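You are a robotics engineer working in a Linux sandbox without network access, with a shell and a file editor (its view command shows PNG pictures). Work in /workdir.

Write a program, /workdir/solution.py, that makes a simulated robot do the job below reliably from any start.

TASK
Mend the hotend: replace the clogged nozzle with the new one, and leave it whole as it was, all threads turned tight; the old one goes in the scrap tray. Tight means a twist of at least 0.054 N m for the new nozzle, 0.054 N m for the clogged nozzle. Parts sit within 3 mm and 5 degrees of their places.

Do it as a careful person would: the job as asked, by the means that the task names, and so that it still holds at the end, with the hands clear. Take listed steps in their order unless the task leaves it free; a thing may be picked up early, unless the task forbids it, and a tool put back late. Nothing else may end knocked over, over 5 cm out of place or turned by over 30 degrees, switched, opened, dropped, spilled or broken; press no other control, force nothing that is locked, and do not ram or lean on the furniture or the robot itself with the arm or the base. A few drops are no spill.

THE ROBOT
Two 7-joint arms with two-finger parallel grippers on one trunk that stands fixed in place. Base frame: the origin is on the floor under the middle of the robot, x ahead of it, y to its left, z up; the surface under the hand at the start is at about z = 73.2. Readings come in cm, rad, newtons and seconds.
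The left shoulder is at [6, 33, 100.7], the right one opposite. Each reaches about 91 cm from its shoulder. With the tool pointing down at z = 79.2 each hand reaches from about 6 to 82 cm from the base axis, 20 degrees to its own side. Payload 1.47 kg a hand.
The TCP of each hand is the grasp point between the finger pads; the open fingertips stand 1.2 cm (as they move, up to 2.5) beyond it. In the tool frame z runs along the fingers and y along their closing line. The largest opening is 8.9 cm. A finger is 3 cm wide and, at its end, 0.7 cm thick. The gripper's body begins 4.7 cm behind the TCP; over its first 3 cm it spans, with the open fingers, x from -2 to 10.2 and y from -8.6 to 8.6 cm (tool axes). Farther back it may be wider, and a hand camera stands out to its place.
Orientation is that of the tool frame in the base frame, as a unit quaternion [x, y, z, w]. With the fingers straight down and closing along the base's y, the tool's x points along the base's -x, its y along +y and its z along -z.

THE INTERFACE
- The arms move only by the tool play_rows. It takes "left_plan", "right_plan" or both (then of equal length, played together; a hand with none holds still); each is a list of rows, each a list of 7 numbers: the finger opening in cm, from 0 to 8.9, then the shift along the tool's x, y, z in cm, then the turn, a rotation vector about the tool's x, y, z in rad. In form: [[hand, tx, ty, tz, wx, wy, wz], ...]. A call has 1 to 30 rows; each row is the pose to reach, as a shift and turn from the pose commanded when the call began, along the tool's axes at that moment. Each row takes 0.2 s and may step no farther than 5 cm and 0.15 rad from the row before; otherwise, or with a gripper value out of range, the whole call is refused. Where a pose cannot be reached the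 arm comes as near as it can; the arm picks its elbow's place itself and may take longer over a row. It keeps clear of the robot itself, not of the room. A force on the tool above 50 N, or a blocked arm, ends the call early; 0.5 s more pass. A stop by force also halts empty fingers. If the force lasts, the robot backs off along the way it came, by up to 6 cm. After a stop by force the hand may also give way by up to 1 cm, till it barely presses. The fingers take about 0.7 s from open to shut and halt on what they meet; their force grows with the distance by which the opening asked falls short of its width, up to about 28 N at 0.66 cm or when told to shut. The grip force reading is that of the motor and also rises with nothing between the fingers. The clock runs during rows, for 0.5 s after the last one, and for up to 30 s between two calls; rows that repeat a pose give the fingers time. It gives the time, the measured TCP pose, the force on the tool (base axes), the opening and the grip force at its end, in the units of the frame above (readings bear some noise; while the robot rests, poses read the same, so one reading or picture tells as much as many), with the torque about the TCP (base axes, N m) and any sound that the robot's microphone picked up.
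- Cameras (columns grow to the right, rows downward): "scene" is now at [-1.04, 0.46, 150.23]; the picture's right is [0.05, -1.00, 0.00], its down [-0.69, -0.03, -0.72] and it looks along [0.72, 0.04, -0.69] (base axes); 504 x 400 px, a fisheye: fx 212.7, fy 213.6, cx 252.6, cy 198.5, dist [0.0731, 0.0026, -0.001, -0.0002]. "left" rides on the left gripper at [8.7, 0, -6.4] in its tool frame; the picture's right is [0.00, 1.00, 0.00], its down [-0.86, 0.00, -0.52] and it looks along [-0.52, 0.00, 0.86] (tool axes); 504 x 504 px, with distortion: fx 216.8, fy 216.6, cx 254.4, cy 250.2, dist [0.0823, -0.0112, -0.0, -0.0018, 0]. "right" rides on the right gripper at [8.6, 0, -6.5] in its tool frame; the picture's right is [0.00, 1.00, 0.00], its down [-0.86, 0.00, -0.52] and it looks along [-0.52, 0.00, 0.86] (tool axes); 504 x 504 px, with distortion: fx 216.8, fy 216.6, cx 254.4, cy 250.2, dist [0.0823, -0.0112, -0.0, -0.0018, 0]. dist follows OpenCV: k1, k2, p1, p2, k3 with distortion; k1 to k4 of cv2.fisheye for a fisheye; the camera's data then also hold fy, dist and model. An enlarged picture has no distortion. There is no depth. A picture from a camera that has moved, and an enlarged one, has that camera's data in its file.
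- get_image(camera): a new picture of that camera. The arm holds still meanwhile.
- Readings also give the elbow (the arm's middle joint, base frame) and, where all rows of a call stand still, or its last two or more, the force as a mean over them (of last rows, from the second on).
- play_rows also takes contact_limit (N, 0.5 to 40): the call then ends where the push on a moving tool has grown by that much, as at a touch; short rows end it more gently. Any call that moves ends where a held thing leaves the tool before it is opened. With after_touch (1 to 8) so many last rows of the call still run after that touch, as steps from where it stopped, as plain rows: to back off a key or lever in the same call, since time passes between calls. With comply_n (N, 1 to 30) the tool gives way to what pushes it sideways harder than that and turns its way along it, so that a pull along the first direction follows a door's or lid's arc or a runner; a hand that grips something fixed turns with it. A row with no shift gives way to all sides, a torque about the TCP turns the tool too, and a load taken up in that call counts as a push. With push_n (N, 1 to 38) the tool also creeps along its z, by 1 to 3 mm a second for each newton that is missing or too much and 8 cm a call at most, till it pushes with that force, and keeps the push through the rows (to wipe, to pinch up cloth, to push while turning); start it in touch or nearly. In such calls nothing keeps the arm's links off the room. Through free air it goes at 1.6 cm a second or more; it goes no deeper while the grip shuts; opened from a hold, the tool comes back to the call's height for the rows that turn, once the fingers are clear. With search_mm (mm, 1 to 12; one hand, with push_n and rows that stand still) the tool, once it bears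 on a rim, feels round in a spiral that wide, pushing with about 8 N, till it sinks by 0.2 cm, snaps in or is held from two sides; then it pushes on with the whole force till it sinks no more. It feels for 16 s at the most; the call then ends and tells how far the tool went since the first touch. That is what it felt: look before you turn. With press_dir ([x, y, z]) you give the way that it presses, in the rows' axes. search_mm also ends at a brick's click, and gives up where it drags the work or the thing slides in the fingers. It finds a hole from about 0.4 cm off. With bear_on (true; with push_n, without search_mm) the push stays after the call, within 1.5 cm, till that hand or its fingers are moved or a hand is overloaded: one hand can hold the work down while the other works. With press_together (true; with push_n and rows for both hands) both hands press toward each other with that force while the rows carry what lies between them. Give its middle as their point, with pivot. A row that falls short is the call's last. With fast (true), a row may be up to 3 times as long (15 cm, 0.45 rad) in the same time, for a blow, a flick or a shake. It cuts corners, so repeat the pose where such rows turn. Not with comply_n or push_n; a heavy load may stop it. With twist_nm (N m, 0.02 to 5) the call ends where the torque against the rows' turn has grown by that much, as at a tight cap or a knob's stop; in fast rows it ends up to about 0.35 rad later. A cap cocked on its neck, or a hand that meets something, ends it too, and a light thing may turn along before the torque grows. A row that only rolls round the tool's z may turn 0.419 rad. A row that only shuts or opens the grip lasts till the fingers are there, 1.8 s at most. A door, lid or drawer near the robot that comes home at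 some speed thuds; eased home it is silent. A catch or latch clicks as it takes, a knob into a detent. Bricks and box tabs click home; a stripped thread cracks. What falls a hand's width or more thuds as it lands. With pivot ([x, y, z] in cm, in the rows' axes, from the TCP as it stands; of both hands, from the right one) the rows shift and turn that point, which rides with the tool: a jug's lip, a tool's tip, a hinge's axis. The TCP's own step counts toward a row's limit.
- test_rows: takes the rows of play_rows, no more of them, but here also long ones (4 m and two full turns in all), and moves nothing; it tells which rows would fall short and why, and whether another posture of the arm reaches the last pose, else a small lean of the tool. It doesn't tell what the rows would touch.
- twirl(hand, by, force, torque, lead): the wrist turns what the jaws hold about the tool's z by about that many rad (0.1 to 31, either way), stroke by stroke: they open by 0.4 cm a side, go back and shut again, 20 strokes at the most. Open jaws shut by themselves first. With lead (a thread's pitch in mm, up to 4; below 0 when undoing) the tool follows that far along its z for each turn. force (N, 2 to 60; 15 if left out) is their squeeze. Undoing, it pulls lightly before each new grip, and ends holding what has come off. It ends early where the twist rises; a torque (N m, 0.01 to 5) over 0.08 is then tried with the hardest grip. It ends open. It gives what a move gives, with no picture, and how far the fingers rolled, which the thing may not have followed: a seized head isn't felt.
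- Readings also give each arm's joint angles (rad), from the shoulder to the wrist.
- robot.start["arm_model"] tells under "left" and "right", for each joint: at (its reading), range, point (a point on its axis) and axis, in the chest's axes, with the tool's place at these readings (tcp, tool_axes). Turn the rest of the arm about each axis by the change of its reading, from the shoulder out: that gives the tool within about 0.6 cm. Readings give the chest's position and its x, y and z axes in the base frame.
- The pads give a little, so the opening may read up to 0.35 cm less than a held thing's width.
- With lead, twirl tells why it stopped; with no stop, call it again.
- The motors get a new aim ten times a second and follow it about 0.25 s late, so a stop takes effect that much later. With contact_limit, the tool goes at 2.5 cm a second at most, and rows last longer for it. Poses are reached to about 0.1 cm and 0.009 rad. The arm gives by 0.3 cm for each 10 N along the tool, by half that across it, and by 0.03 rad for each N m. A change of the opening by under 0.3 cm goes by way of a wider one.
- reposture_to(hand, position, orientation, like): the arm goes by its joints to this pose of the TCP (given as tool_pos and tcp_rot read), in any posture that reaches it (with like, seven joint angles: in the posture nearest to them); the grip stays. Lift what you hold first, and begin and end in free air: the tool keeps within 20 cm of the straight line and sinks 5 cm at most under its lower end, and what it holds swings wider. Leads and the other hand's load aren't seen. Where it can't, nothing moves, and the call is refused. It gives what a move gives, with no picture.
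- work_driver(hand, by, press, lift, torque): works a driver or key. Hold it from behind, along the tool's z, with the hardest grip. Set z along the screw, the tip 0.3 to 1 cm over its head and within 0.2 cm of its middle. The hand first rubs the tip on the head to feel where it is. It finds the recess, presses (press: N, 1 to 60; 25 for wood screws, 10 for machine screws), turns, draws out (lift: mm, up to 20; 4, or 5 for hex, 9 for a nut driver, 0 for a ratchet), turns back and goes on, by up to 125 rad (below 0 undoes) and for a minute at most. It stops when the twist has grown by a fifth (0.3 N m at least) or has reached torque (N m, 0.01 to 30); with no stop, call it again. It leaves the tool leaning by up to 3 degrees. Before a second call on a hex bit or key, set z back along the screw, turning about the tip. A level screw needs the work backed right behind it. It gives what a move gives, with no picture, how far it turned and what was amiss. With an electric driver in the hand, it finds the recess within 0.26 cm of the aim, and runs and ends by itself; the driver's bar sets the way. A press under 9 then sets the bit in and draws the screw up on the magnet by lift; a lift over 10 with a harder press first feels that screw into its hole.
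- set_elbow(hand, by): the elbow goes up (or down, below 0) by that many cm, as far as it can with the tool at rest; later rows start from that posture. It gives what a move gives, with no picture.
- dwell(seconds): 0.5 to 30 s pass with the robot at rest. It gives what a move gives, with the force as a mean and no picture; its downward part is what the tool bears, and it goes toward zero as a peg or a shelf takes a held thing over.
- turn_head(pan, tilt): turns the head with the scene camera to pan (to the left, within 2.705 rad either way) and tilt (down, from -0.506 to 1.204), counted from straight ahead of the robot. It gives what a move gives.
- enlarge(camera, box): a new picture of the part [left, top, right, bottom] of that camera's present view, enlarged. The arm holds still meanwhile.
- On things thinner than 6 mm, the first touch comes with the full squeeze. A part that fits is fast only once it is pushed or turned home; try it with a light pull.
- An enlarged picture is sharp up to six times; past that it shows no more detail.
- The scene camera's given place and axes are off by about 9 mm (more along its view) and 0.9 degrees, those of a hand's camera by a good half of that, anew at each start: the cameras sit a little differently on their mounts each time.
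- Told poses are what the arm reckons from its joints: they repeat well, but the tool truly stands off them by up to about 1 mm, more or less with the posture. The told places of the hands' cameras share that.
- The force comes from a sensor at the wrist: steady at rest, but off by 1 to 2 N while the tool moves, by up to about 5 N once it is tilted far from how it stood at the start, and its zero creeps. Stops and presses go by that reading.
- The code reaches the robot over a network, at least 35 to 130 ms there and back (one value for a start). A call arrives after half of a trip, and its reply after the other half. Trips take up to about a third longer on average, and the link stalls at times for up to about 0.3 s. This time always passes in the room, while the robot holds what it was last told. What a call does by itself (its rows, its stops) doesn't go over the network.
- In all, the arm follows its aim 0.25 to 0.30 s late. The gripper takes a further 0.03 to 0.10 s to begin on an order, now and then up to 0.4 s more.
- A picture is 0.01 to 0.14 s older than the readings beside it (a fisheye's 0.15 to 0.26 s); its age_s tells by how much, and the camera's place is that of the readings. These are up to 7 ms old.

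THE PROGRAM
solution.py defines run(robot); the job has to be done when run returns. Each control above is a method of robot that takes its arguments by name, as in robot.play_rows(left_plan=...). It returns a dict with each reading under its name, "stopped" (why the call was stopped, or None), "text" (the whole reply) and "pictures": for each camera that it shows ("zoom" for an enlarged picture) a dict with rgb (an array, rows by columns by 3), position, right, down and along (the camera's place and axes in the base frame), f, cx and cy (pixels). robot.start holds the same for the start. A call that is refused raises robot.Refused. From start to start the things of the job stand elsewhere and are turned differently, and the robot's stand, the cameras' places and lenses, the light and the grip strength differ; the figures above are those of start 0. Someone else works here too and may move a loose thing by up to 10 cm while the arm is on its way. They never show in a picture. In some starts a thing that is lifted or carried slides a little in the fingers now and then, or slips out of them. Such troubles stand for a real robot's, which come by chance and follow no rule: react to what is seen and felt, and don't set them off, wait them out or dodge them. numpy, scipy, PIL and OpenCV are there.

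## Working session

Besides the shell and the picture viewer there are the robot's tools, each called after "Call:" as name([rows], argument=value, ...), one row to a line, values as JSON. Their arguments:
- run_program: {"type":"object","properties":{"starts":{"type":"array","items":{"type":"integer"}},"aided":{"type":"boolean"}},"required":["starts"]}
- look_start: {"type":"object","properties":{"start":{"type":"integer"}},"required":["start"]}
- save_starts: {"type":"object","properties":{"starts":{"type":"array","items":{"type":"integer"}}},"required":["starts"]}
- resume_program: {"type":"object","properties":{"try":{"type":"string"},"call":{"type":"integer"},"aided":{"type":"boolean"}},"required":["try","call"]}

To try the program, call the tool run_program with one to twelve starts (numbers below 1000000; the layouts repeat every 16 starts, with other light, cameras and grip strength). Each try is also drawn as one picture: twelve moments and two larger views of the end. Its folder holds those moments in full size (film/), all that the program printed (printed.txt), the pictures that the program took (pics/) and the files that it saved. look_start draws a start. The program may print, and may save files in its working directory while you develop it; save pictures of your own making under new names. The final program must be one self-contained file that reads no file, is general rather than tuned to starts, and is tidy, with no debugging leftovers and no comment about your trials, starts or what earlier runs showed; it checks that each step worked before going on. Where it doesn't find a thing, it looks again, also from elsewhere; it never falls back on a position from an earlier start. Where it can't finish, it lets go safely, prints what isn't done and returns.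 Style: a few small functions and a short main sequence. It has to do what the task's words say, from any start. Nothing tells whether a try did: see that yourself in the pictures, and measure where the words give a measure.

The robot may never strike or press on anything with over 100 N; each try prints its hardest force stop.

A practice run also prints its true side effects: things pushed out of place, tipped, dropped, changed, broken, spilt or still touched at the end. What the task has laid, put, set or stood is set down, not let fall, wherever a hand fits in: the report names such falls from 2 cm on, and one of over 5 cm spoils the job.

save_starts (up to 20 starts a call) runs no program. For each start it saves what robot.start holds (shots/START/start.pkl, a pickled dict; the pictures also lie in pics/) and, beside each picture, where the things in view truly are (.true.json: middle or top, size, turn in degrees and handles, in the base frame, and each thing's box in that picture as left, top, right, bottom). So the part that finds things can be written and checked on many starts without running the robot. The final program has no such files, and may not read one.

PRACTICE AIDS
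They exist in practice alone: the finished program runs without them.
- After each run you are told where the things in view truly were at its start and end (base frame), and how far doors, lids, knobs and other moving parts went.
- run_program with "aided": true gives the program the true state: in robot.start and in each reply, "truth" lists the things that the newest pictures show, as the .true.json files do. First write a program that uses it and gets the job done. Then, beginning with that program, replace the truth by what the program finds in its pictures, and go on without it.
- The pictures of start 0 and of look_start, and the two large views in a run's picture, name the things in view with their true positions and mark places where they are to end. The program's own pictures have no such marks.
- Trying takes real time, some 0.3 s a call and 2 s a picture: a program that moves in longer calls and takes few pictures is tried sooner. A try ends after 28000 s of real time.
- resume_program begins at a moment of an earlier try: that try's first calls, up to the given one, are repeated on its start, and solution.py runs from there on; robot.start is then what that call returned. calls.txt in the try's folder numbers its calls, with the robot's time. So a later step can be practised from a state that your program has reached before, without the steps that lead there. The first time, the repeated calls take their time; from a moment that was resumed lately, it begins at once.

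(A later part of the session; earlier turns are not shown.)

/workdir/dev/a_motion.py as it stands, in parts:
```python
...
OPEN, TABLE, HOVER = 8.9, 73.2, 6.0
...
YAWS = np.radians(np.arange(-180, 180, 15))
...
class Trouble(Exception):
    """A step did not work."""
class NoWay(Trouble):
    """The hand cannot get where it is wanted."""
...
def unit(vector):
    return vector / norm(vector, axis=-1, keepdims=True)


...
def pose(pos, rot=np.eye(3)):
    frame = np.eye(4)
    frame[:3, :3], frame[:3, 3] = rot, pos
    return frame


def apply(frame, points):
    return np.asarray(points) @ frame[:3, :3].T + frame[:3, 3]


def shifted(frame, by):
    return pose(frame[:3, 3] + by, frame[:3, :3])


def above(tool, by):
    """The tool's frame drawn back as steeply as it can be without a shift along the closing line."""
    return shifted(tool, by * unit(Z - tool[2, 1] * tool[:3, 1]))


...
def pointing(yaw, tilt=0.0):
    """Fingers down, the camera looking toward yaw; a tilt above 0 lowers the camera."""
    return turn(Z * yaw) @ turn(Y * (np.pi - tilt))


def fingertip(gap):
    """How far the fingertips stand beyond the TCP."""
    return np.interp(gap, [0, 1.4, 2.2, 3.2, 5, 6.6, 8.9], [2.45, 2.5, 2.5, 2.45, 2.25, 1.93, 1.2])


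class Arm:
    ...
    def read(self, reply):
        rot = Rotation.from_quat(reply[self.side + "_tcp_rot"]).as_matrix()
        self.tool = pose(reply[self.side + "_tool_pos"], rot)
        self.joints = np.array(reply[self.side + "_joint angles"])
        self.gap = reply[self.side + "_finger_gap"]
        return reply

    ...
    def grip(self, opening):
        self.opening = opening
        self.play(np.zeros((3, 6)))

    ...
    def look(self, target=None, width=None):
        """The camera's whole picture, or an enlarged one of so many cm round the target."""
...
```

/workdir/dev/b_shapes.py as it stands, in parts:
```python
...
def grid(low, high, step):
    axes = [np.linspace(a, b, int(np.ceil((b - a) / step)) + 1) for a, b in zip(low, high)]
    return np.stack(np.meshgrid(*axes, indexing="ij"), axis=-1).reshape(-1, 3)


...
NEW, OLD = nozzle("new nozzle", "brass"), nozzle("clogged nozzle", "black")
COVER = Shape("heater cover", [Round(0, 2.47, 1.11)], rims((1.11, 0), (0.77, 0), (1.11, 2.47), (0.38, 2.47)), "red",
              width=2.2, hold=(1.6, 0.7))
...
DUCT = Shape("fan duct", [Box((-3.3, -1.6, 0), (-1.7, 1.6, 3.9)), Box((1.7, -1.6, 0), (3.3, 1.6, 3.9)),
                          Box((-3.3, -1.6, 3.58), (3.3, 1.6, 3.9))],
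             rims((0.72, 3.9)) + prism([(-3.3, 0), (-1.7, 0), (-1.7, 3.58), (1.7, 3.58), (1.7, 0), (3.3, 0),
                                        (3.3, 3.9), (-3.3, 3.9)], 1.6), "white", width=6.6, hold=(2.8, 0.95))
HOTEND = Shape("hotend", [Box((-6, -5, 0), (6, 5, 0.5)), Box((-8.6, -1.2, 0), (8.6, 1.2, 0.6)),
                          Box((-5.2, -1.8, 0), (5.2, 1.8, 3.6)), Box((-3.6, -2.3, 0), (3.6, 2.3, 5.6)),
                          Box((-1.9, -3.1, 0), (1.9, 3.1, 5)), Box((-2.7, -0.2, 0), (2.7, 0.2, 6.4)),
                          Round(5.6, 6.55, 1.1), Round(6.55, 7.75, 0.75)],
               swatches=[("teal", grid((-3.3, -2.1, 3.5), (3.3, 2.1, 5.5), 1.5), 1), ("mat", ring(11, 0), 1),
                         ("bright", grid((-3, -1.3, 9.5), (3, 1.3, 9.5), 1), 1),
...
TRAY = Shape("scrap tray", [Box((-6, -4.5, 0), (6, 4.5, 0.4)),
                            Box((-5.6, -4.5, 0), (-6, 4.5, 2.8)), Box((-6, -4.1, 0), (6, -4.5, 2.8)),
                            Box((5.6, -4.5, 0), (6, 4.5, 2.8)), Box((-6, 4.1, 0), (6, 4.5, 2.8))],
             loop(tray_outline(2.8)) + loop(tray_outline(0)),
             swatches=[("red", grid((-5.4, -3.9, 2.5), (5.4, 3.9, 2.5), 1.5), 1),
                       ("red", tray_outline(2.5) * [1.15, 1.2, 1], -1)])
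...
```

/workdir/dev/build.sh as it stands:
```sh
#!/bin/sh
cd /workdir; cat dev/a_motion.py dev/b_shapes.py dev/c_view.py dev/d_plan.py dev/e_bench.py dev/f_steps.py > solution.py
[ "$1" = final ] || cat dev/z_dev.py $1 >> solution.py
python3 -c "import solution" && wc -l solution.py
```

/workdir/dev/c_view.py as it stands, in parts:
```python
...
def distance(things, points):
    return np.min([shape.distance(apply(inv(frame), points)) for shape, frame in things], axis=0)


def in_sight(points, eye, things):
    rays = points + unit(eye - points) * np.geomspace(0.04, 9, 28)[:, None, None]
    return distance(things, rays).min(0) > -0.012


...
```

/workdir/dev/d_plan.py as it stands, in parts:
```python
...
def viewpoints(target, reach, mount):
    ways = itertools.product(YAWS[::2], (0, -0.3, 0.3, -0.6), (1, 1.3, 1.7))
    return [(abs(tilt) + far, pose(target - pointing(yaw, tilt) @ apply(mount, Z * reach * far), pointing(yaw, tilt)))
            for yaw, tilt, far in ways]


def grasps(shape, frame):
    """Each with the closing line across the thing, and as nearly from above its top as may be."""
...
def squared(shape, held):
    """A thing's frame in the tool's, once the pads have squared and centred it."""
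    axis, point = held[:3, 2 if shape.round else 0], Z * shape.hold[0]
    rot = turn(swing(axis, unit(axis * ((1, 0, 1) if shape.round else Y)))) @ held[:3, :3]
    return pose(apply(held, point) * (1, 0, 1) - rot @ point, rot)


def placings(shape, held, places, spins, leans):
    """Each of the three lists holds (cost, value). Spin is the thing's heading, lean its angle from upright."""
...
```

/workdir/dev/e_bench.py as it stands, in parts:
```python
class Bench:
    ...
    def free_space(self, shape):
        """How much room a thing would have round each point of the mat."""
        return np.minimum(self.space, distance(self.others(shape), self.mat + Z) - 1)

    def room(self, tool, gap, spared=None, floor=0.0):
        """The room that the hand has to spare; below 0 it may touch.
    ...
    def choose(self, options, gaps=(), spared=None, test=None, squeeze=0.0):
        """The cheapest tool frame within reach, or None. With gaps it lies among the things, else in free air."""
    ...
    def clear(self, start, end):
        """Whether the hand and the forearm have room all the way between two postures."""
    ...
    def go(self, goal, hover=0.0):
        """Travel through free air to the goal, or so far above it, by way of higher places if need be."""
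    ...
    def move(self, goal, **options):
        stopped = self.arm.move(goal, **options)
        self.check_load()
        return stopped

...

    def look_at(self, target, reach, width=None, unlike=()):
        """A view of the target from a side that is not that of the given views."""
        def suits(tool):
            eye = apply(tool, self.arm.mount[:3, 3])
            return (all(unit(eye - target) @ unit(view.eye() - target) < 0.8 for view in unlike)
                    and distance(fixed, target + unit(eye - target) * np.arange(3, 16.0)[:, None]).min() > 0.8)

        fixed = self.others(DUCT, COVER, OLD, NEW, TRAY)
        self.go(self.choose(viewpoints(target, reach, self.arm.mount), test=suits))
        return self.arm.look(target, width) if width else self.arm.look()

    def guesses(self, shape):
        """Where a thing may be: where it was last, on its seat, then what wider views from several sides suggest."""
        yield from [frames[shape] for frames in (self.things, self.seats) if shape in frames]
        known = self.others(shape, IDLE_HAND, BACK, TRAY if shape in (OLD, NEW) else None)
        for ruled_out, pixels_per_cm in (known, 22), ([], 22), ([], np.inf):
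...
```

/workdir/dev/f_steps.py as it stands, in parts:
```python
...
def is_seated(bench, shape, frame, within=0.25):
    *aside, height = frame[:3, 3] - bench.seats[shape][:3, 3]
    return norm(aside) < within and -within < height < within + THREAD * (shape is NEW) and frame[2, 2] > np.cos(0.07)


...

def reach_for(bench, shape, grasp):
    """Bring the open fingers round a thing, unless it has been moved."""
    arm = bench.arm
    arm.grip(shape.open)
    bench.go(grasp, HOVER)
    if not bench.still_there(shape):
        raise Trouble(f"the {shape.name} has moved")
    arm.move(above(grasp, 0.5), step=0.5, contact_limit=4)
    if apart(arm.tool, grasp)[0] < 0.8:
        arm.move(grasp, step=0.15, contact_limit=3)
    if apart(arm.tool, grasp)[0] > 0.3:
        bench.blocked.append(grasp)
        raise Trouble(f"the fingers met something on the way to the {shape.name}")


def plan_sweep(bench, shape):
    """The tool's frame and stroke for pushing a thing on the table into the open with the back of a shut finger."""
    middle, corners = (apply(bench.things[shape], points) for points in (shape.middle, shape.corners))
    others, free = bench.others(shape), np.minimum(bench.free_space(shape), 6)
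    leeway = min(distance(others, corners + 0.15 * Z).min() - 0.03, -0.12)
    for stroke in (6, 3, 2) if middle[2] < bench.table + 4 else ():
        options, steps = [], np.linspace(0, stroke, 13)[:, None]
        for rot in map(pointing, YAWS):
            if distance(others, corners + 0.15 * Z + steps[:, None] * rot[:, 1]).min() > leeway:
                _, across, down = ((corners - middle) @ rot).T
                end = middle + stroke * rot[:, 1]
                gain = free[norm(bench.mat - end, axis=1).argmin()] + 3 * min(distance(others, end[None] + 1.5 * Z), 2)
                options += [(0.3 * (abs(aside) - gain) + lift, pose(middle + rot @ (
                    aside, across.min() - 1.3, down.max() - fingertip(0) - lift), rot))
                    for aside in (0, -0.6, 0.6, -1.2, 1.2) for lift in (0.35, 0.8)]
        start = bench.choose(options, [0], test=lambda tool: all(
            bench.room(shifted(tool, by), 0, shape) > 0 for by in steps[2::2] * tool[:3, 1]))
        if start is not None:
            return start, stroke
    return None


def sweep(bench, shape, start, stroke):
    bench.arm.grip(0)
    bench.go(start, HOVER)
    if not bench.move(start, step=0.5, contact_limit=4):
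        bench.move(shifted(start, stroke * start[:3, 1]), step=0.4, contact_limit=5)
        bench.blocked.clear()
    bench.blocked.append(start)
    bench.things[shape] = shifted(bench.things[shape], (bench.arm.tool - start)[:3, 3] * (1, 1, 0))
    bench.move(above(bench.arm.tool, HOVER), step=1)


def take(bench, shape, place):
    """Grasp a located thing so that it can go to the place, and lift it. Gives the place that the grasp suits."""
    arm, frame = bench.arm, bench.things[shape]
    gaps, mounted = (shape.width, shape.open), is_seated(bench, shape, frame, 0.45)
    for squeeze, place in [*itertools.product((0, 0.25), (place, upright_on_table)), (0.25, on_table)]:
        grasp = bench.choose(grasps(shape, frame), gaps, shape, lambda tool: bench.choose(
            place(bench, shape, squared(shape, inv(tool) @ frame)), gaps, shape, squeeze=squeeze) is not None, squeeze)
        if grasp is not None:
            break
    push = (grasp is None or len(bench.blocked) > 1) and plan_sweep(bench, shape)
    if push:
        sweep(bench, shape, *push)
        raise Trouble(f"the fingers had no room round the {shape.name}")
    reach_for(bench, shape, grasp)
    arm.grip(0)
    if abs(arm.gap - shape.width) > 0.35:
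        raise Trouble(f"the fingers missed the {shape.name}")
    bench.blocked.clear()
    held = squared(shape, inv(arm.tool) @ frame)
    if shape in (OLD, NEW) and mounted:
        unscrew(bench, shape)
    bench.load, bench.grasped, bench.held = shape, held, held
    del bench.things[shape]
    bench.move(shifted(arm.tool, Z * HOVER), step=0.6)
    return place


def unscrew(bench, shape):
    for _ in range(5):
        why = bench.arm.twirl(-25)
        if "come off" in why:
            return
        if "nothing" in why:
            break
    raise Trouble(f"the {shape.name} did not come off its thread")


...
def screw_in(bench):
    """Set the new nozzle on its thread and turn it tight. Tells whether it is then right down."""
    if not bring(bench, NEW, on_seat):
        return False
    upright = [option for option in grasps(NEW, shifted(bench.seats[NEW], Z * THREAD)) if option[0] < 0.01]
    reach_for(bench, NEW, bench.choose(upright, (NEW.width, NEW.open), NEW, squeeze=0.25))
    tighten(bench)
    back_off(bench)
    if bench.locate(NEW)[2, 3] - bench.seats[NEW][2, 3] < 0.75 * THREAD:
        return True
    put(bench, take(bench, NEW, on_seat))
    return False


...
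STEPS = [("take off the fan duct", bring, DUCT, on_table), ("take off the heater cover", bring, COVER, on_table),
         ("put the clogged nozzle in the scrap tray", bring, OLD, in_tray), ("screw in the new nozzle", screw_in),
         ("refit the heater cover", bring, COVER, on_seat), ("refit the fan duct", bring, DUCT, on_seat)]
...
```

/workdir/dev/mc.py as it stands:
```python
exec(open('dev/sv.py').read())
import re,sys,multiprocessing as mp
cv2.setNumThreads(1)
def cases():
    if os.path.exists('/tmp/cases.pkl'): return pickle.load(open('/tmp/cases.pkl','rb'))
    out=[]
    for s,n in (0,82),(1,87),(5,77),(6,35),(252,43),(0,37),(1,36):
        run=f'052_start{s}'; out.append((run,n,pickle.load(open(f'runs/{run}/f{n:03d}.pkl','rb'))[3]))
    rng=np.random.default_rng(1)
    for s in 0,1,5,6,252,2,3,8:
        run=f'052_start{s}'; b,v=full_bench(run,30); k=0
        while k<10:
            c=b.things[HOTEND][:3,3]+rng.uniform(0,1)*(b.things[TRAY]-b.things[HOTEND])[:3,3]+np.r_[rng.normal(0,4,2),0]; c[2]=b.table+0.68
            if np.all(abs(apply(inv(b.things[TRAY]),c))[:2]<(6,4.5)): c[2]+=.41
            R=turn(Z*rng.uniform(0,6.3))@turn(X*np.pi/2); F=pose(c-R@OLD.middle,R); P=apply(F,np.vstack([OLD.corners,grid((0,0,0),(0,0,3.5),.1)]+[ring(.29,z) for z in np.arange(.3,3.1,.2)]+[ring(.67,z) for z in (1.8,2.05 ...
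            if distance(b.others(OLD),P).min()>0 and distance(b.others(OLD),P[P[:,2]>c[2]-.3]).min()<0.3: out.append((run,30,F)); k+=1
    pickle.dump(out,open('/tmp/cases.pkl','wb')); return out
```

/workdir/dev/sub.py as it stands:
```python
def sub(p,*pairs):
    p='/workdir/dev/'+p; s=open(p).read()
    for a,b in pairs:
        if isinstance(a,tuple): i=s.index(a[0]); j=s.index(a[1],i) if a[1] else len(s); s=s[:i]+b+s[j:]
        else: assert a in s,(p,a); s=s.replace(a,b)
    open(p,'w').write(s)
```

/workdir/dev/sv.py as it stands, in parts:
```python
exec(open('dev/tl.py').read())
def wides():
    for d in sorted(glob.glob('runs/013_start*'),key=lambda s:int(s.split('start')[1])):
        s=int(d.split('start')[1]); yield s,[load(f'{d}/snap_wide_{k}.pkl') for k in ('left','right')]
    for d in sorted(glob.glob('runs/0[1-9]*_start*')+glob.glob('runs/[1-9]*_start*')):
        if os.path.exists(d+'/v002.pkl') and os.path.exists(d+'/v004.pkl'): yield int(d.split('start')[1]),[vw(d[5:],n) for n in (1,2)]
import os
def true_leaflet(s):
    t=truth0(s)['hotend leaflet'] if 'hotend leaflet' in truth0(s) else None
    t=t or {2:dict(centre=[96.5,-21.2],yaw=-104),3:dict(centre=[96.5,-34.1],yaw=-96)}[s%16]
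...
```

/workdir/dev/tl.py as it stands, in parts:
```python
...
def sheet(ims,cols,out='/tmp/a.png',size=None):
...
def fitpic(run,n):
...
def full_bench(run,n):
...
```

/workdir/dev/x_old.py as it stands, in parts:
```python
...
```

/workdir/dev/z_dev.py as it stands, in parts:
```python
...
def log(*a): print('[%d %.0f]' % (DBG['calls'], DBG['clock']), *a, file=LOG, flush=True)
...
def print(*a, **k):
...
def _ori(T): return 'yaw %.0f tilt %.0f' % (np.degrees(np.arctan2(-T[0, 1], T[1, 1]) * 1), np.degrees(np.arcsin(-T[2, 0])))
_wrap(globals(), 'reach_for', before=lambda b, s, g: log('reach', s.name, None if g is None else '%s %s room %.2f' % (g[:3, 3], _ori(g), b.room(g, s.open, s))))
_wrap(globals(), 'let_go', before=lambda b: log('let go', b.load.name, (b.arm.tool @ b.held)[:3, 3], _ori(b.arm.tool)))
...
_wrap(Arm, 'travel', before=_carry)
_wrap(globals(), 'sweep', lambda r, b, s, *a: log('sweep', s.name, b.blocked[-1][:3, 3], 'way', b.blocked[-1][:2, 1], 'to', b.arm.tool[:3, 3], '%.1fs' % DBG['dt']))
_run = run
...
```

```bash
cd /workdir; python3 - <<'EOF'
exec(open('dev/sub.py').read())
sub('f_steps.py',
(("def plan_sweep","def sweep"),
'''def plan_sweep(bench, shape):
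    """The tool's frame and its stroke for pushing a thing on the table into the open with the shut fingers."""
    middle, corners = (apply(bench.things[shape], points) for points in (shape.middle, shape.corners))
    others, free = bench.others(shape), np.minimum(bench.free_space(shape), 6)
    leeway = min(distance(others, corners + 0.15 * Z).min() - 0.03, -0.12)
    for length, (quarter, behind) in itertools.product((6, 3), ((0, 1.3), (np.pi / 2, 2))):
        options, steps = [], np.linspace(0, length, 13)[:, None]
        for yaw, rot in zip(YAWS, map(pointing, YAWS)):
            if distance(others, corners + 0.15 * Z + steps[:, None] * rot[:, 1]).min() > leeway:
                _, back, down = ((corners - middle) @ rot).T
                end = middle + length * rot[:, 1]
                gain = free[norm(bench.mat - end, axis=1).argmin()] + 3 * min(distance(others, end[None] + 1.5 * Z), 2)
                options += [(0.3 * (abs(aside) - gain) + lift, pose(middle + rot @ (
                    aside, back.min() - behind, down.max() - fingertip(0) - lift), pointing(yaw + quarter)))
                    for aside in (0, -0.6, 0.6, -1.2, 1.2) for lift in (0.35, 0.8)]
        way = pointing(0)[:, 1] @ pointing(quarter)
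        start = bench.choose(options, [0], squeeze=SQ, test=lambda tool: all(
            bench.room(tool @ pose(by), 0, shape) > -SQ for by in steps[2::2] * way))
        if start is not None and middle[2] < bench.table + 4:
            return start, start[:3, :3] @ way * length
    return None


'''))
EOF
cat > /tmp/t3.py <<'EOF'
exec(open('dev/mc.py').read())
src=open('dev/f_steps.py').read(); src=src[src.index('def plan_sweep'):src.index('def sweep')]
def job(c):
    run,n,F=c; b,v=full_bench(run,n); out=[]
    for op,sq,narrow in (3.2,0,0),(2.1,0,0),(2.1,.2,0),(2.1,.2,1):
        g=dict(globals(),SQ=sq); exec(src if narrow else src.replace(', (np.pi / 2, 2))',',)'),g)
        b.things[OLD]=F; res=9
        for k in range(3):
            if b.choose(grasps(OLD,b.things[OLD]),(1.4,op),OLD,squeeze=.25) is not None: res=k; break
            p=g['plan_sweep'](b,OLD)
            if not p: break
            b.things[OLD]=shifted(b.things[OLD],p[1]-.5*unit(p[1]))
        out.append(res)
        if res<9: out+=[res]*(4-len(out)); break
    return out+[np.all(abs(apply(inv(b.things[TRAY]),apply(F,OLD.middle)))[:2]<(6,4.5))]
with mp.Pool(2) as P: A=np.array(P.map(job,cases())).astype(int)
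print(A[:7,:4].tolist()); B=A[7:]
for k in 0,1: print('in tray' if k else 'outside',(B[:,-1]==k).sum(),(B[B[:,-1]==k,:4]<9).sum(0))
EOF
time python3 /tmp/t3.py
```

```text
[[1, 1, 1, 1], [1, 1, 1, 1], [1, 1, 1, 1], [9, 9, 9, 9], [9, 9, 9, 9], [9, 9, 9, 1], [1, 1, 1, 1]]
outside 58 [40 42 45 50]
in tray 22 [ 5 11 11 11]
real	4m15.258s
user	7m2.923s
sys	0m0.701s
```

```bash
cd /workdir; python3 - <<'EOF'
exec(open('dev/sub.py').read())
sub('f_steps.py',
(("def plan_sweep","def unscrew"),
'''def plan_grasp(bench, shape, place):
    """A grasp, the opening for it and the place that it suits: the one wanted, else one to grasp it anew from."""
    def suits(tool):
        options = place(bench, shape, squared(shape, inv(tool) @ frame))
        return bench.choose(options, (shape.width, shape.open), shape, squeeze=squeeze) is not None

    frame = bench.things[shape]
    ways = [*itertools.product([shape.open], (0, 0.25), (place, upright_on_table)), (shape.open, 0.25, on_table),
            *itertools.product([shape.width + 0.7], [0.25], (place, on_table))]
    for opening, squeeze, place in ways:
        grasp = bench.choose(grasps(shape, frame), (shape.width, opening), shape, suits, squeeze)
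        if grasp is not None:
            break
    return grasp, opening, place


def plan_sweep(bench, shape):
    """The tool's frame, and its stroke in that frame, for pushing a thing into the open with the shut fingers."""
    def passes(tool):
        return all(bench.room(tool @ pose(by), 0, shape) > -0.2 for by in steps[2::2])

    middle, corners = (apply(bench.things[shape], points) for points in (shape.middle, shape.corners))
    others, free = bench.others(shape), np.minimum(bench.free_space(shape), 6)
    leeway = min(distance(others, corners + 0.15 * Z).min() - 0.03, -0.12)
    for length, way in itertools.product((6, 3), (Y, -Y, X, -X)):
        options, steps = [], np.linspace(0, length * way, 13)
        for rot in map(pointing, YAWS):
            local, end = (corners - middle) @ rot, middle + rot @ steps[-1]
            if distance(others, corners + 0.15 * Z + steps[:, None] @ rot.T).min() > leeway:
                gain = free[norm(bench.mat - end, axis=1).argmin()] + 3 * min(distance(others, end[None] + 1.5 * Z), 2)
                behind = way * ((local @ way).min() - (2 if way[0] else 1.3)) + Z * (local[:, 2].max() - fingertip(0))
                options += [(0.3 * (abs(aside) - gain) + lift,
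                             pose(middle + rot @ (behind + aside * np.cross(way, Z)) + lift * Z, rot))
                            for aside in (0, -0.6, 0.6, -1.2, 1.2) for lift in (0.35, 0.8)]
        start = bench.choose(options, [0], test=passes, squeeze=0.2)
        if start is not None:
            return start, steps[-1]
    return None


def sweep(bench, shape, start, stroke):
    bench.arm.grip(0)
    bench.go(start, HOVER)
    if not bench.move(start, step=0.5, contact_limit=4):
        bench.move(start @ pose(stroke), step=0.4, contact_limit=5)
        bench.blocked.clear()
    bench.blocked.append(start)
    bench.things[shape] = shifted(bench.things[shape], (bench.arm.tool - start)[:3, 3] * (1, 1, 0))
    bench.move(above(bench.arm.tool, HOVER), step=1)


def take(bench, shape, place):
    """Grasp a located thing so that it can go to the place, and lift it. Gives the place that the grasp suits."""
    arm, frame = bench.arm, bench.things[shape]
    grasp, opening, place = plan_grasp(bench, shape, place)
    push = (grasp is None or len(bench.blocked) > 1) and frame[2, 3] < bench.table + 4 and plan_sweep(bench, shape)
    if push:
        sweep(bench, shape, *push)
        raise Trouble(f"the fingers had no room round the {shape.name}")
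    reach_for(bench, shape, grasp, opening)
    arm.grip(0)
    if abs(arm.gap - shape.width) > 0.35:
        raise Trouble(f"the fingers missed the {shape.name}")
    bench.blocked.clear()
    held = squared(shape, inv(arm.tool) @ frame)
    if shape in (OLD, NEW) and is_seated(bench, shape, frame, 0.45):
        unscrew(bench, shape)
    bench.load, bench.grasped, bench.held = shape, held, held
    del bench.things[shape]
    bench.move(shifted(arm.tool, Z * HOVER), step=0.6)
    return place


'''),
('''def reach_for(bench, shape, grasp):''','''def reach_for(bench, shape, grasp, opening):'''),
('''    arm.grip(shape.open)
    bench.go(grasp, HOVER)''','''    arm.grip(opening)
    bench.go(grasp, HOVER)'''),
('''NEW, squeeze=0.25))''','''NEW, squeeze=0.25), NEW.open)'''),
("frame[2, 3] < bench.table + 4 and plan_sweep(bench, shape)","lies_low and plan_sweep(bench, shape)"),
("    push = (grasp","    lies_low = apply(frame, shape.middle)[2] < bench.table + 4\n    push = (grasp"))
sub('z_dev.py',("before=lambda b, s, g: log('reach', s.name,","before=lambda b, s, g, o: log('reach', s.name, o,"),("b.room(g, s.open, s)","b.room(g, o, s)"),("'way', b.blocked[-1][:2, 1]","'way', a[1]"))
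EOF
cat > /tmp/t3.py <<'EOF'
exec(open('dev/mc.py').read())
def job(c):
    run,n,F=c; b,v=full_bench(run,n); b.things[OLD]=F; res=9; dt=0
    for k in range(3):
        t=time.process_time()
        if plan_grasp(b,OLD,in_tray)[0] is not None: res=k; break
        p=plan_sweep(b,OLD); dt=max(dt,time.process_time()-t)
        if not p: break
        b.things[OLD]=shifted(b.things[OLD],p[0][:3,:3]@(p[1]-.5*unit(p[1])))
    return res,np.all(abs(apply(inv(b.things[TRAY]),apply(F,OLD.middle)))[:2]<(6,4.5)),dt
with mp.Pool(2) as P: A=np.array(P.map(job,cases())).astype(int)
print(A[:7,0].tolist(),A[:,2].max()); B=A[7:]
for k in 0,1: print('in tray' if k else 'outside',np.bincount(B[B[:,1]==k,0],minlength=10))
EOF
time python3 /tmp/t3.py; dev/build.sh dev/x_old.py
```

```text
[1, 1, 0, 9, 9, 1, 0] 41
outside [31 16  3  0  0  0  0  0  0  8]
in tray [11  0  0  0  0  0  0  0  0 11]
1316 solution.py
real	5m51.829s
user	10m16.095s
sys	0m0.858s
```

Call:
run_program(starts=[0,1,5,6,4,7,9,11], aided=true)

```text
start 0: the program ran to its end; ended at 468 s after 194 calls; force stops 0; side effects: none; picture: runs/053_start0/film.png
truly, at the start (base frame, cm): new nozzle middle [47.7, -7.2, 73.9], turned 66.0 degrees; heater cover middle [59.0, -2.5, 81.0], turned -180.0 degrees; fan duct middle [59.0, -2.5, 80.8], turned -180.0 degrees; clogged nozzle middle [59.0, -2.5, 81.2], turned -180.0 degrees; scrap top [74.3, -1.4, 73.6], turned -148.0 degrees; hotend leaflet middle [65.7, -33.2, 86.5], turned -178.0 degrees
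truly, at the end (base frame, cm): new nozzle middle [47.7, -7.2, 73.9], turned 66.0 degrees; heater cover middle [60.0, 8.0, 74.4], turned -180.0 degrees; fan duct middle [43.0, 6.0, 75.1], turned -180.0 degrees; clogged nozzle middle [78.2, -2.1, 74.3], turned 1.0 degrees; scrap top [74.3, -1.4, 73.6], turned -148.0 degrees; scrap tray middle [74.3, -1.4, 74.6], turned -148.0 degrees; hotend leaflet middle [65.7, -33.2, 86.5], turned -178.0 degrees
Setback: the clogged nozzle slipped out of the fingers.
Setback: there is no room for the hand within its reach.
Setback: there is no room for the hand within its reach.
Setback: there is no room for the hand within its reach.
Setback: there is no room for the hand within its reach.
The hotend is mended.

start 1: the program ran to its end; ended at 459 s after 201 calls; force stops 0; side effects: none; picture: runs/053_start1/film.png
truly, at the start (base frame, cm): new nozzle middle [47.6, -9.0, 74.9], turned -52.0 degrees; heater cover middle [59.0, 2.5, 81.0], turned -180.0 degrees; fan duct middle [59.0, 2.5, 80.8], turned -180.0 degrees; clogged nozzle middle [59.0, 2.5, 81.2], turned 180.0 degrees; scrap top [72.0, 11.0, 73.6], turned 163.0 degrees; hotend leaflet middle [62.6, -28.7, 86.5], turned 171.0 degrees; scrap tray middle [72.0, 11.0, 74.6], turned 163.0 degrees
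truly, at the end (base frame, cm): new nozzle middle [47.6, -9.0, 74.9], turned -52.0 degrees; heater cover middle [52.0, 13.0, 74.4], turned 180.0 degrees; fan duct middle [43.0, 11.0, 75.1], turned -180.0 degrees; clogged nozzle middle [73.0, 11.6, 74.3], turned -44.0 degrees; scrap top [72.0, 10.9, 73.6], turned 163.0 degrees; scrap tray middle [72.0, 10.9, 74.6], turned 163.0 degrees; hotend leaflet middle [62.6, -28.7, 86.5], turned 171.0 degrees
Setback: the clogged nozzle slipped out of the fingers.
Setback: the fingers had no room round the clogged nozzle.
The hotend is mended.

start 5: the program ran to its end; ended at 1035 s after 462 calls; force stops 0; side effects: ph clogged on the floor; picture: runs/053_start5/film.png
truly, at the start (base frame, cm): new nozzle middle [46.5, -8.6, 74.9], turned 13.0 degrees; heater cover middle [59.0, 2.5, 81.0], turned -180.0 degrees; fan duct middle [59.0, 2.5, 80.8], turned -180.0 degrees; clogged nozzle middle [59.0, 2.5, 81.2], turned 180.0 degrees; scrap top [75.3, 0.1, 73.6], turned -162.0 degrees; hotend leaflet middle [57.5, -26.2, 86.5], turned 170.0 degrees; scrap tray middle [75.3, 0.1, 74.6], turned -162.0 degrees
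truly, at the end (base frame, cm): new nozzle middle [46.5, -8.6, 74.9], turned 13.0 degrees; heater cover middle [66.9, 12.8, 74.4], turned 180.0 degrees; fan duct middle [43.0, 10.9, 75.1], turned -180.0 degrees; scrap top [75.3, 0.2, 73.6], turned -162.0 degrees; hotend leaflet middle [57.5, -26.2, 86.5], turned 170.0 degrees; scrap tray middle [75.3, 0.2, 74.6], turned -162.0 degrees
Setback: the clogged nozzle slipped out of the fingers.
Setback: the clogged nozzle is not to be found.
Setback: the clogged nozzle is not to be found.
Setback: the clogged nozzle is not to be found.
Stopped: the clogged nozzle is not to be found. Not done: put the clogged nozzle in the scrap tray.

start 6: the program ran to its end; ended at 355 s after 161 calls; force stops 0; side effects: none; picture: runs/053_start6/film.png
truly, at the start (base frame, cm): new nozzle middle [47.6, 0.3, 74.9], turned 148.0 degrees; heater cover middle [59.0, 2.5, 81.0], turned -180.0 degrees; fan duct middle [59.0, 2.5, 80.8], turned -180.0 degrees; clogged nozzle middle [59.0, 2.5, 81.2], turned -180.0 degrees; scrap top [66.1, 12.2, 73.6], turned 158.0 degrees; hotend leaflet middle [72.4, -19.6, 86.5], turned -176.0 degrees; scrap tray middle [66.1, 12.2, 74.6], turned 158.0 degrees
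truly, at the end (base frame, cm): new nozzle middle [47.6, 0.3, 74.9], turned 148.0 degrees; heater cover middle [52.0, 14.0, 74.4], turned 179.0 degrees; fan duct middle [43.1, 10.9, 75.1], turned 180.0 degrees; clogged nozzle middle [67.2, 12.8, 75.3], turned 66.0 degrees; scrap top [66.2, 12.2, 73.6], turned 158.0 degrees; hotend leaflet middle [72.4, -19.6, 86.5], turned -176.0 degrees; scrap tray middle [66.2, 12.2, 74.6], turned 158.0 degrees
Setback: the clogged nozzle slipped out of the fingers.
The hotend is mended.

start 4: the program ran to its end; ended at 430 s after 183 calls; force stops 0; side effects: none; picture: runs/053_start4/film.png
truly, at the start (base frame, cm): new nozzle middle [38.7, 3.7, 75.3], turned 101.0 degrees; heater cover middle [59.0, 2.5, 81.0], turned -180.0 degrees; fan duct middle [59.0, 2.5, 80.8], turned -180.0 degrees; clogged nozzle middle [59.0, 2.5, 81.2], turned 180.0 degrees; scrap top [74.9, 11.0, 73.6], turned -179.0 degrees; hotend leaflet middle [69.5, -26.6, 86.5], turned -173.0 degrees
truly, at the end (base frame, cm): new nozzle middle [38.7, 3.7, 75.3], turned 101.0 degrees; heater cover middle [48.0, -5.0, 74.4], turned 180.0 degrees; fan duct middle [44.0, 11.9, 75.1], turned 180.0 degrees; clogged nozzle middle [74.8, 9.0, 74.3], turned -6.0 degrees; scrap top [74.9, 11.0, 73.6], turned -179.0 degrees; scrap tray middle [74.9, 11.0, 74.6], turned -179.0 degrees; hotend leaflet middle [69.5, -26.6, 86.5], turned -173.0 degrees
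Setback: the clogged nozzle slipped out of the fingers.
The hotend is mended.

start 7: the program ran to its end; ended at 394 s after 182 calls; force stops 0; side effects: none; picture: runs/053_start7/film.png
truly, at the start (base frame, cm): new nozzle middle [53.2, 14.9, 74.9], turned -121.0 degrees; heater cover middle [59.0, 2.5, 81.0], turned -180.0 degrees; fan duct middle [59.0, 2.5, 80.8], turned -180.0 degrees; clogged nozzle middle [59.0, 2.5, 81.2], turned 180.0 degrees; scrap top [72.3, 10.3, 73.6], turned -147.0 degrees; hotend leaflet middle [63.7, -18.7, 86.5], turned -176.0 degrees
truly, at the end (base frame, cm): new nozzle middle [53.2, 14.9, 74.9], turned -121.0 degrees; heater cover middle [49.1, 7.0, 74.4], turned 180.0 degrees; fan duct middle [43.0, 11.1, 75.1], turned -180.0 degrees; clogged nozzle middle [74.8, 11.2, 74.3], turned -31.0 degrees; scrap top [72.5, 10.4, 73.6], turned -146.0 degrees; scrap tray middle [72.5, 10.4, 74.6], turned -146.0 degrees; hotend leaflet middle [63.7, -18.7, 86.5], turned -176.0 degrees
Setback: the clogged nozzle slipped out of the fingers.
The hotend is mended.

start 9: the program ran to its end; ended at 1177 s after 457 calls; force stops 0; side effects: ph clogged was dropped, not set down; picture: runs/053_start9/film.png
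truly, at the start (base frame, cm): new nozzle middle [50.9, 2.1, 75.3], turned -98.0 degrees; heater cover middle [59.0, 2.5, 81.0], turned -180.0 degrees; fan duct middle [59.0, 2.5, 80.8], turned -180.0 degrees; clogged nozzle middle [59.0, 2.5, 81.2], turned -180.0 degrees; scrap top [79.5, 0.0, 73.6], turned -167.0 degrees; hotend leaflet middle [58.6, -20.4, 86.5], turned -173.0 degrees
truly, at the end (base frame, cm): new nozzle middle [50.9, 2.1, 75.3], turned -98.0 degrees; heater cover middle [68.9, 12.0, 74.4], turned 180.0 degrees; fan duct middle [43.0, 11.0, 75.1], turned 180.0 degrees; clogged nozzle middle [75.6, 2.2, 74.3], turned -103.0 degrees; scrap top [79.4, -0.1, 73.6], turned -166.0 degrees; hotend leaflet middle [58.6, -20.4, 86.5], turned -173.0 degrees; scrap tray middle [79.4, -0.1, 74.6], turned -166.0 degrees
Setback: the clogged nozzle slipped out of the fingers.
Setback: there is no room for the hand within its reach.
Setback: there is no room for the hand within its reach.
Setback: there is no room for the hand within its reach.
Setback: the clogged nozzle is not to be found.
Setback: the clogged nozzle is not to be found.
Stopped: the clogged nozzle is not to be found. Not done: put the clogged nozzle in the scrap tray.

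start 11: the program ran to its end; ended at 405 s after 185 calls; force stops 0; side effects: none; picture: runs/053_start11/film.png
truly, at the start (base frame, cm): new nozzle middle [64.3, -1.0, 74.9], turned 27.0 degrees; heater cover middle [54.0, 2.5, 81.0], turned -180.0 degrees; fan duct middle [54.0, 2.5, 80.8], turned -180.0 degrees; clogged nozzle middle [54.0, 2.5, 81.2], turned 180.0 degrees; scrap top [65.4, 12.8, 73.6], turned -168.0 degrees; hotend leaflet middle [57.9, -22.2, 86.5], turned -179.0 degrees; scrap tray middle [65.4, 12.8, 74.6], turned -168.0 degrees
truly, at the end (base frame, cm): new nozzle middle [64.3, -1.0, 74.9], turned 27.0 degrees; heater cover middle [48.0, 13.0, 74.4], turned -180.0 degrees; fan duct middle [38.0, 11.0, 75.1], turned 180.0 degrees; clogged nozzle middle [64.7, 11.7, 74.3], turned 71.0 degrees; scrap top [65.5, 12.8, 73.6], turned -168.0 degrees; hotend leaflet middle [57.9, -22.2, 86.5], turned -179.0 degrees; scrap tray middle [65.5, 12.8, 74.6], turned -168.0 degrees; terminal plug middle [93.2, 1.7, 75.0], turned 180.0 degrees
Setback: the clogged nozzle slipped out of the fingers.
The hotend is mended.
```

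```bash
cd /workdir; dev/build.sh final; awk 'length>120' solution.py; for s in 0 1 5 6 4 7 9 11; do echo == $s; sed -n '/XXXX drop/,$p' runs/053_start$s/log.txt | grep -E "XXXX|sweep|reach |stopped|let go" | cut -c1-150 | head -9; done
```

```text
1225 solution.py
== 0
[115 284] XXXX drop clogged nozzle [69.69 -3.86 85.17] yaw -57 tilt 10
[133 314] reach clogged nozzle 2.0999999999999996 None
[148 351] reach clogged nozzle 2.0999999999999996 None
[163 388] reach clogged nozzle 2.0999999999999996 None
[178 425] reach clogged nozzle 2.0999999999999996 None
== 1
[115 286] XXXX drop clogged nozzle [65.55  4.63 87.56] yaw -59 tilt -1
[153 372] sweep clogged nozzle [65.05  5.93 76.44] way [0. 6. 0.] to [67.02  4.87 82.5 ] 0.1s
[167 394] reach clogged nozzle 2.0999999999999996 [67.91  4.79 75.85] yaw -162 tilt -10 room -0.13
[185 435] let go clogged nozzle [71.89 10.47 74.85] yaw -134 tilt 5
== 5
[115 279] XXXX drop clogged nozzle [69.26 -1.99 85.26] yaw -54 tilt 8
== 6
[112 282] XXXX drop clogged nozzle [65.75 10.74 84.81] yaw 111 tilt 1
[130 305] reach clogged nozzle 3.2 [65.74 10.82 77.88] yaw 75 tilt 0 room 0.80
[145 332] let go clogged nozzle [67.22 12.81 73.67] yaw 75 tilt 0
== 4
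[115 292] XXXX drop clogged nozzle [63.64  2.4  89.04] yaw -49 tilt -1
[148 348] reach clogged nozzle 3.2 [75.65  2.69 76.04] yaw 179 tilt -10 room 0.48
[167 392] let go clogged nozzle [74.16 11.34 73.65] yaw 90 tilt -56
== 7
[115 269] XXXX drop clogged nozzle [67.86  5.16 85.48] yaw -53 tilt -2
[148 318] reach clogged nozzle 3.2 [66.72  4.16 76.28] yaw -160 tilt 10 room -0.07
[166 362] let go clogged nozzle [70.69  8.39 73.83] yaw -159 tilt -5
== 9
[115 290] XXXX drop clogged nozzle [74.12 -1.68 84.3 ] yaw -57 tilt 22
[151 369] reach clogged nozzle 2.0999999999999996 None
[166 416] reach clogged nozzle 2.0999999999999996 None
[184 479] reach clogged nozzle 2.0999999999999996 None
== 11
[115 277] XXXX drop clogged nozzle [59.42  7.31 85.26] yaw -42 tilt -4
[151 346] reach clogged nozzle 3.2 [56.58 15.85 76.19] yaw 161 tilt 0 room 0.66
[169 382] let go clogged nozzle [63.02 12.24 74.42] yaw 161 tilt -0
```

```bash
cd /workdir; sed -n '/XXXX drop/,$p' runs/053_start9/log.txt | grep -E "fit clogged" | grep -vE "merit 0.(0|10|11|12)" | sed -E 's/axis.*err/err/' | cut -c1-150 | head -40; cat > /tmp/t3.py <<'EOF'
exec(open('dev/sv.py').read())
import re
run='053_start9'; L=open(f'runs/{run}/log.txt').read(); ims=[]
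ns=[]
for m in re.finditer(r'fit clogged nozzle v \[\d+, (\d+)\] merit ([\d.]+) at \[(.*?)\]',L):
    p=np.array(m[3].split(),float)
    if norm(p[:2]-(75.6,2.2))<3 and int(m[1]) not in ns: ns.append(int(m[1]))
print(ns)
for n in ns[:9]: ims+=fitpic(run,n)
sheet(ims,6,size=250)
EOF
python3 /tmp/t3.py
```

```text
[133 317]   fit clogged nozzle v [30, 31] merit 0.18 at [76.31  2.43 72.22] err [ 0.45 -0.04 -0.37] 90 2.1s
[133 317]   fit clogged nozzle v [30, 31] merit 0.17 at [76.3   2.43 72.22] err [ 0.45 -0.05 -0.37] 90 3.4s
[142 352]   fit clogged nozzle v [33, 34] merit 0.14 at [59.9   4.76 75.62] err [-15.55   2.84   3.04] 90 2.0s
[142 352]   fit clogged nozzle v [33, 34] merit 0.15 at [60.01  4.71 75.65] err [-15.51   2.81   3.07] 90 3.5s
[151 369]   fit clogged nozzle v [36, 37] merit 0.14 at [77.81  1.74 74.4 ] err [ 0.5  -0.09  0.1 ] 90 2.1s
[151 369]   fit clogged nozzle v [36, 37] merit 0.39 at [73.94  2.71 74.21] err [0.03 0.07 0.  ] 90 3.3s
[166 416]   fit clogged nozzle v [40, 41] merit 0.25 at [73.94  2.67 74.18] err [ 0.04  0.06 -0.02] 90 1.8s
[166 416]   fit clogged nozzle v [40, 41] merit 0.28 at [77.94  2.22 72.91] err [ 0.97 -0.02 -0.31] 90 3.0s
[181 466]   fit clogged nozzle v [44, 45] merit 0.22 at [77.94  2.23 72.92] err [ 0.97 -0.03 -0.3 ] 90 1.9s
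[181 466]   fit clogged nozzle v [44, 45] merit 0.22 at [77.94  2.23 72.92] err [ 0.97 -0.03 -0.3 ] 90 3.1s
[184 479]   fit clogged nozzle v [45, 46] merit 0.31 at [73.93  2.66 74.29] err [ 0.03  0.06 -0.01] 90 2.3s
[184 479]   fit clogged nozzle v [45, 46] merit 0.31 at [73.93  2.66 74.29] err [ 0.03  0.06 -0.01] 90 3.2s
[199 526]   fit clogged nozzle v [49, 50] merit 0.24 at [73.92  2.67 74.18] err [ 0.01  0.07 -0.01] 90 2.0s
[199 526]   fit clogged nozzle v [49, 50] merit 0.27 at [77.91  2.25 72.94] err [ 0.93  0.01 -0.28] 90 3.0s
[202 539]   fit clogged nozzle v [50, 51] merit 0.28 at [77.62  1.96 73.12] err [ 0.65 -0.11 -0.1 ] 90 2.0s
[202 539]   fit clogged nozzle v [50, 51] merit 0.27 at [77.62  1.94 73.11] err [ 0.65 -0.11 -0.11] 90 3.2s
[211 570]   fit clogged nozzle v [53, 54] merit 0.18 at [60.05  5.16 73.84] err [-15.22   2.94   1.26] 90 2.1s
[211 570]   fit clogged nozzle v [53, 54] merit 0.13 at [60.39  5.17 75.21] err [-15.33   2.86   2.65] 90 3.1s
[250 651]   fit clogged nozzle v [66, 67] merit 0.26 at [73.93  2.65 74.28] err [ 0.04  0.05 -0.02] 90 2.1s
[250 651]   fit clogged nozzle v [66, 67] merit 0.26 at [73.93  2.65 74.28] err [ 0.04  0.05 -0.02] 90 3.2s
[253 668]   fit clogged nozzle v [67, 68] merit 0.18 at [73.93  2.73 74.3 ] err [0.01 0.07 0.  ] 90 2.2s
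[253 668]   fit clogged nozzle v [67, 68] merit 0.18 at [73.93  2.74 74.3 ] err [0.01 0.07 0.  ] 90 3.4s
[256 682]   fit clogged nozzle v [68, 69] merit 0.14 at [73.95  2.66 74.28] err [ 0.05  0.03 -0.02] 90 2.1s
[256 682]   fit clogged nozzle v [68, 69] merit 0.14 at [73.95  2.66 74.28] err [ 0.05  0.03 -0.02] 90 3.5s
[271 717]   fit clogged nozzle v [73, 74] merit 0.13 at [ 57.95 -12.65  78.8 ] err [-16.19 -15.81   4.5 ] 90 1.7s
[271 717]   fit clogged nozzle v [73, 74] merit 0.14 at [ 57.98 -12.66  78.84] err [-16.16 -15.83   4.54] 90 2.8s
[295 763]   fit clogged nozzle v [81, 82] merit 0.14 at [76.28  2.44 72.42] err [ 0.52 -0.09 -0.17] 90 2.5s
[295 763]   fit clogged nozzle v [81, 82] merit 0.25 at [77.48  2.19 73.03] err [ 0.59 -0.08 -0.1 ] 90 4.3s
[298 783]   fit clogged nozzle v [82, 83] merit 0.14 at [77.91  1.92 72.65] err [ 1.01 -0.21 -0.48] 90 2.4s
[298 783]   fit clogged nozzle v [82, 83] merit 0.13 at [77.91  1.91 72.65] err [ 1.01 -0.22 -0.48] 90 3.7s
[332 861]   fit clogged nozzle v [93, 94] merit 0.24 at [73.96  2.65 74.14] err [ 0.06  0.06 -0.03] 90 2.1s
[332 861]   fit clogged nozzle v [93, 94] merit 0.23 at [73.96  2.65 74.14] err [ 0.06  0.06 -0.03] 90 3.8s
[350 908]   fit clogged nozzle v [99, 100] merit 0.13 at [76.77  1.97 74.49] err [-0.54  0.15  0.19] 90 2.6s
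[350 908]   fit clogged nozzle v [99, 100] merit 0.24 at [74.01  2.69 74.07] err [ 0.09  0.04 -0.03] 90 3.9s
[353 927]   fit clogged nozzle v [100, 101] merit 0.16 at [74.03  2.78 74.08] err [ 0.09  0.08 -0.02] 90 2.2s
[353 927]   fit clogged nozzle v [100, 101] merit 0.16 at [74.03  2.78 74.08] err [ 0.1   0.08 -0.02] 90 4.1s
[371 969]   fit clogged nozzle v [106, 107] merit 0.13 at [58.3   5.35 74.63] err [-17.54   3.05   2.06] 90 4.2s
[402 1053]   fit clogged nozzle v [116, 117] merit 0.14 at [ 57.93 -13.67  78.92] err [-15.97 -16.27   4.62] 90 1.9s
[402 1053]   fit clogged nozzle v [116, 117] merit 0.14 at [ 57.9  -13.66  78.91] err [-16.   -16.27   4.61] 90 3.0s
[31, 32, 37, 41, 45, 46, 50, 51, 52, 57, 67, 68, 69, 82, 83, 94, 95, 100, 101, 102, 110]
```

View /tmp/a.png

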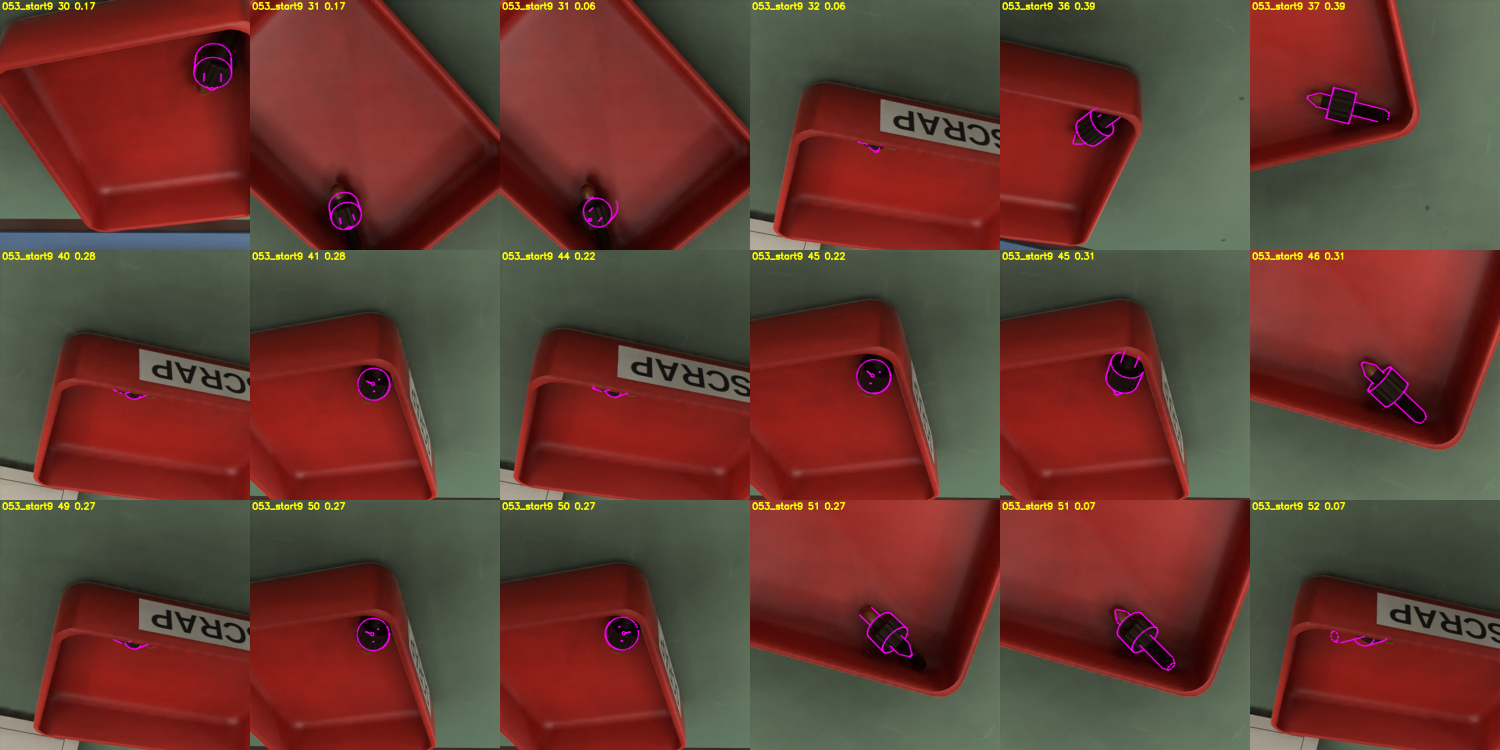

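```bash
cd /workdir; python3 - <<'EOF'
exec(open('dev/sub.py').read())
sub('e_bench.py',
(("    def look_at(self","        return self.arm.look(target, width)"),
'''    def look_at(self, target, reach, width=None, unlike=()):
        """A view of the target from a side that is not that of the given views, and where least of it is hidden."""
        def eye(tool):
            return apply(tool, self.arm.mount[:3, 3])

        def suits(tool):
            ray = unit(eye(tool) - target)
            return (all(ray @ unit(view.eye() - target) < 0.8 for view in unlike)
                    and distance(fixed, target + ray * np.arange(3, 16.0)[:, None]).min() > 0.8)

        fixed, screens = (self.others(DUCT, COVER, OLD, NEW, spared) for spared in (TRAY, HOTEND))
        around = target + grid((-0.7, -0.7, 0), (0.7, 0.7, 0), 0.7)
        self.go(self.choose([(cost - 3 * in_sight(around, eye(tool), screens).mean(), tool)
                             for cost, tool in viewpoints(target, reach, self.arm.mount)], test=suits))
'''))
sub('f_steps.py',
('''    reach_for(bench, shape, grasp, opening)
    arm.grip(0)
''','''    if grasp is None:
        bench.retakes = 0
        raise NoWay(f"the {shape.name} lies where the fingers cannot get at it")
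    reach_for(bench, shape, grasp, opening)
    arm.grip(0)
'''))
EOF
cat > dev/x_wall.py <<'EOF'
_rng = np.random.default_rng(int(time.time() * 1000) % 2**31); _done = set()
_put = put
def put(bench, place):
    shape = bench.load
    if shape is OLD and shape not in _done:
        _done.add(shape)
        def wall(bench, shape, held):
            ps = [(_rng.random(), apply(bench.things[TRAY], (x, y, 0.4))) for x in (-3.5, 3.5) for y in (-1.8, 1.8)]
            return placings(shape, held, ps, [(_rng.random(), yaw) for yaw in YAWS[::2]], [(0, .3), (0, -.3), (1, 0)])
        return _put(bench, wall)
    _put(bench, place)
del STEPS[3:]
EOF
dev/build.sh dev/x_wall.py
```

```text
1318 solution.py
```

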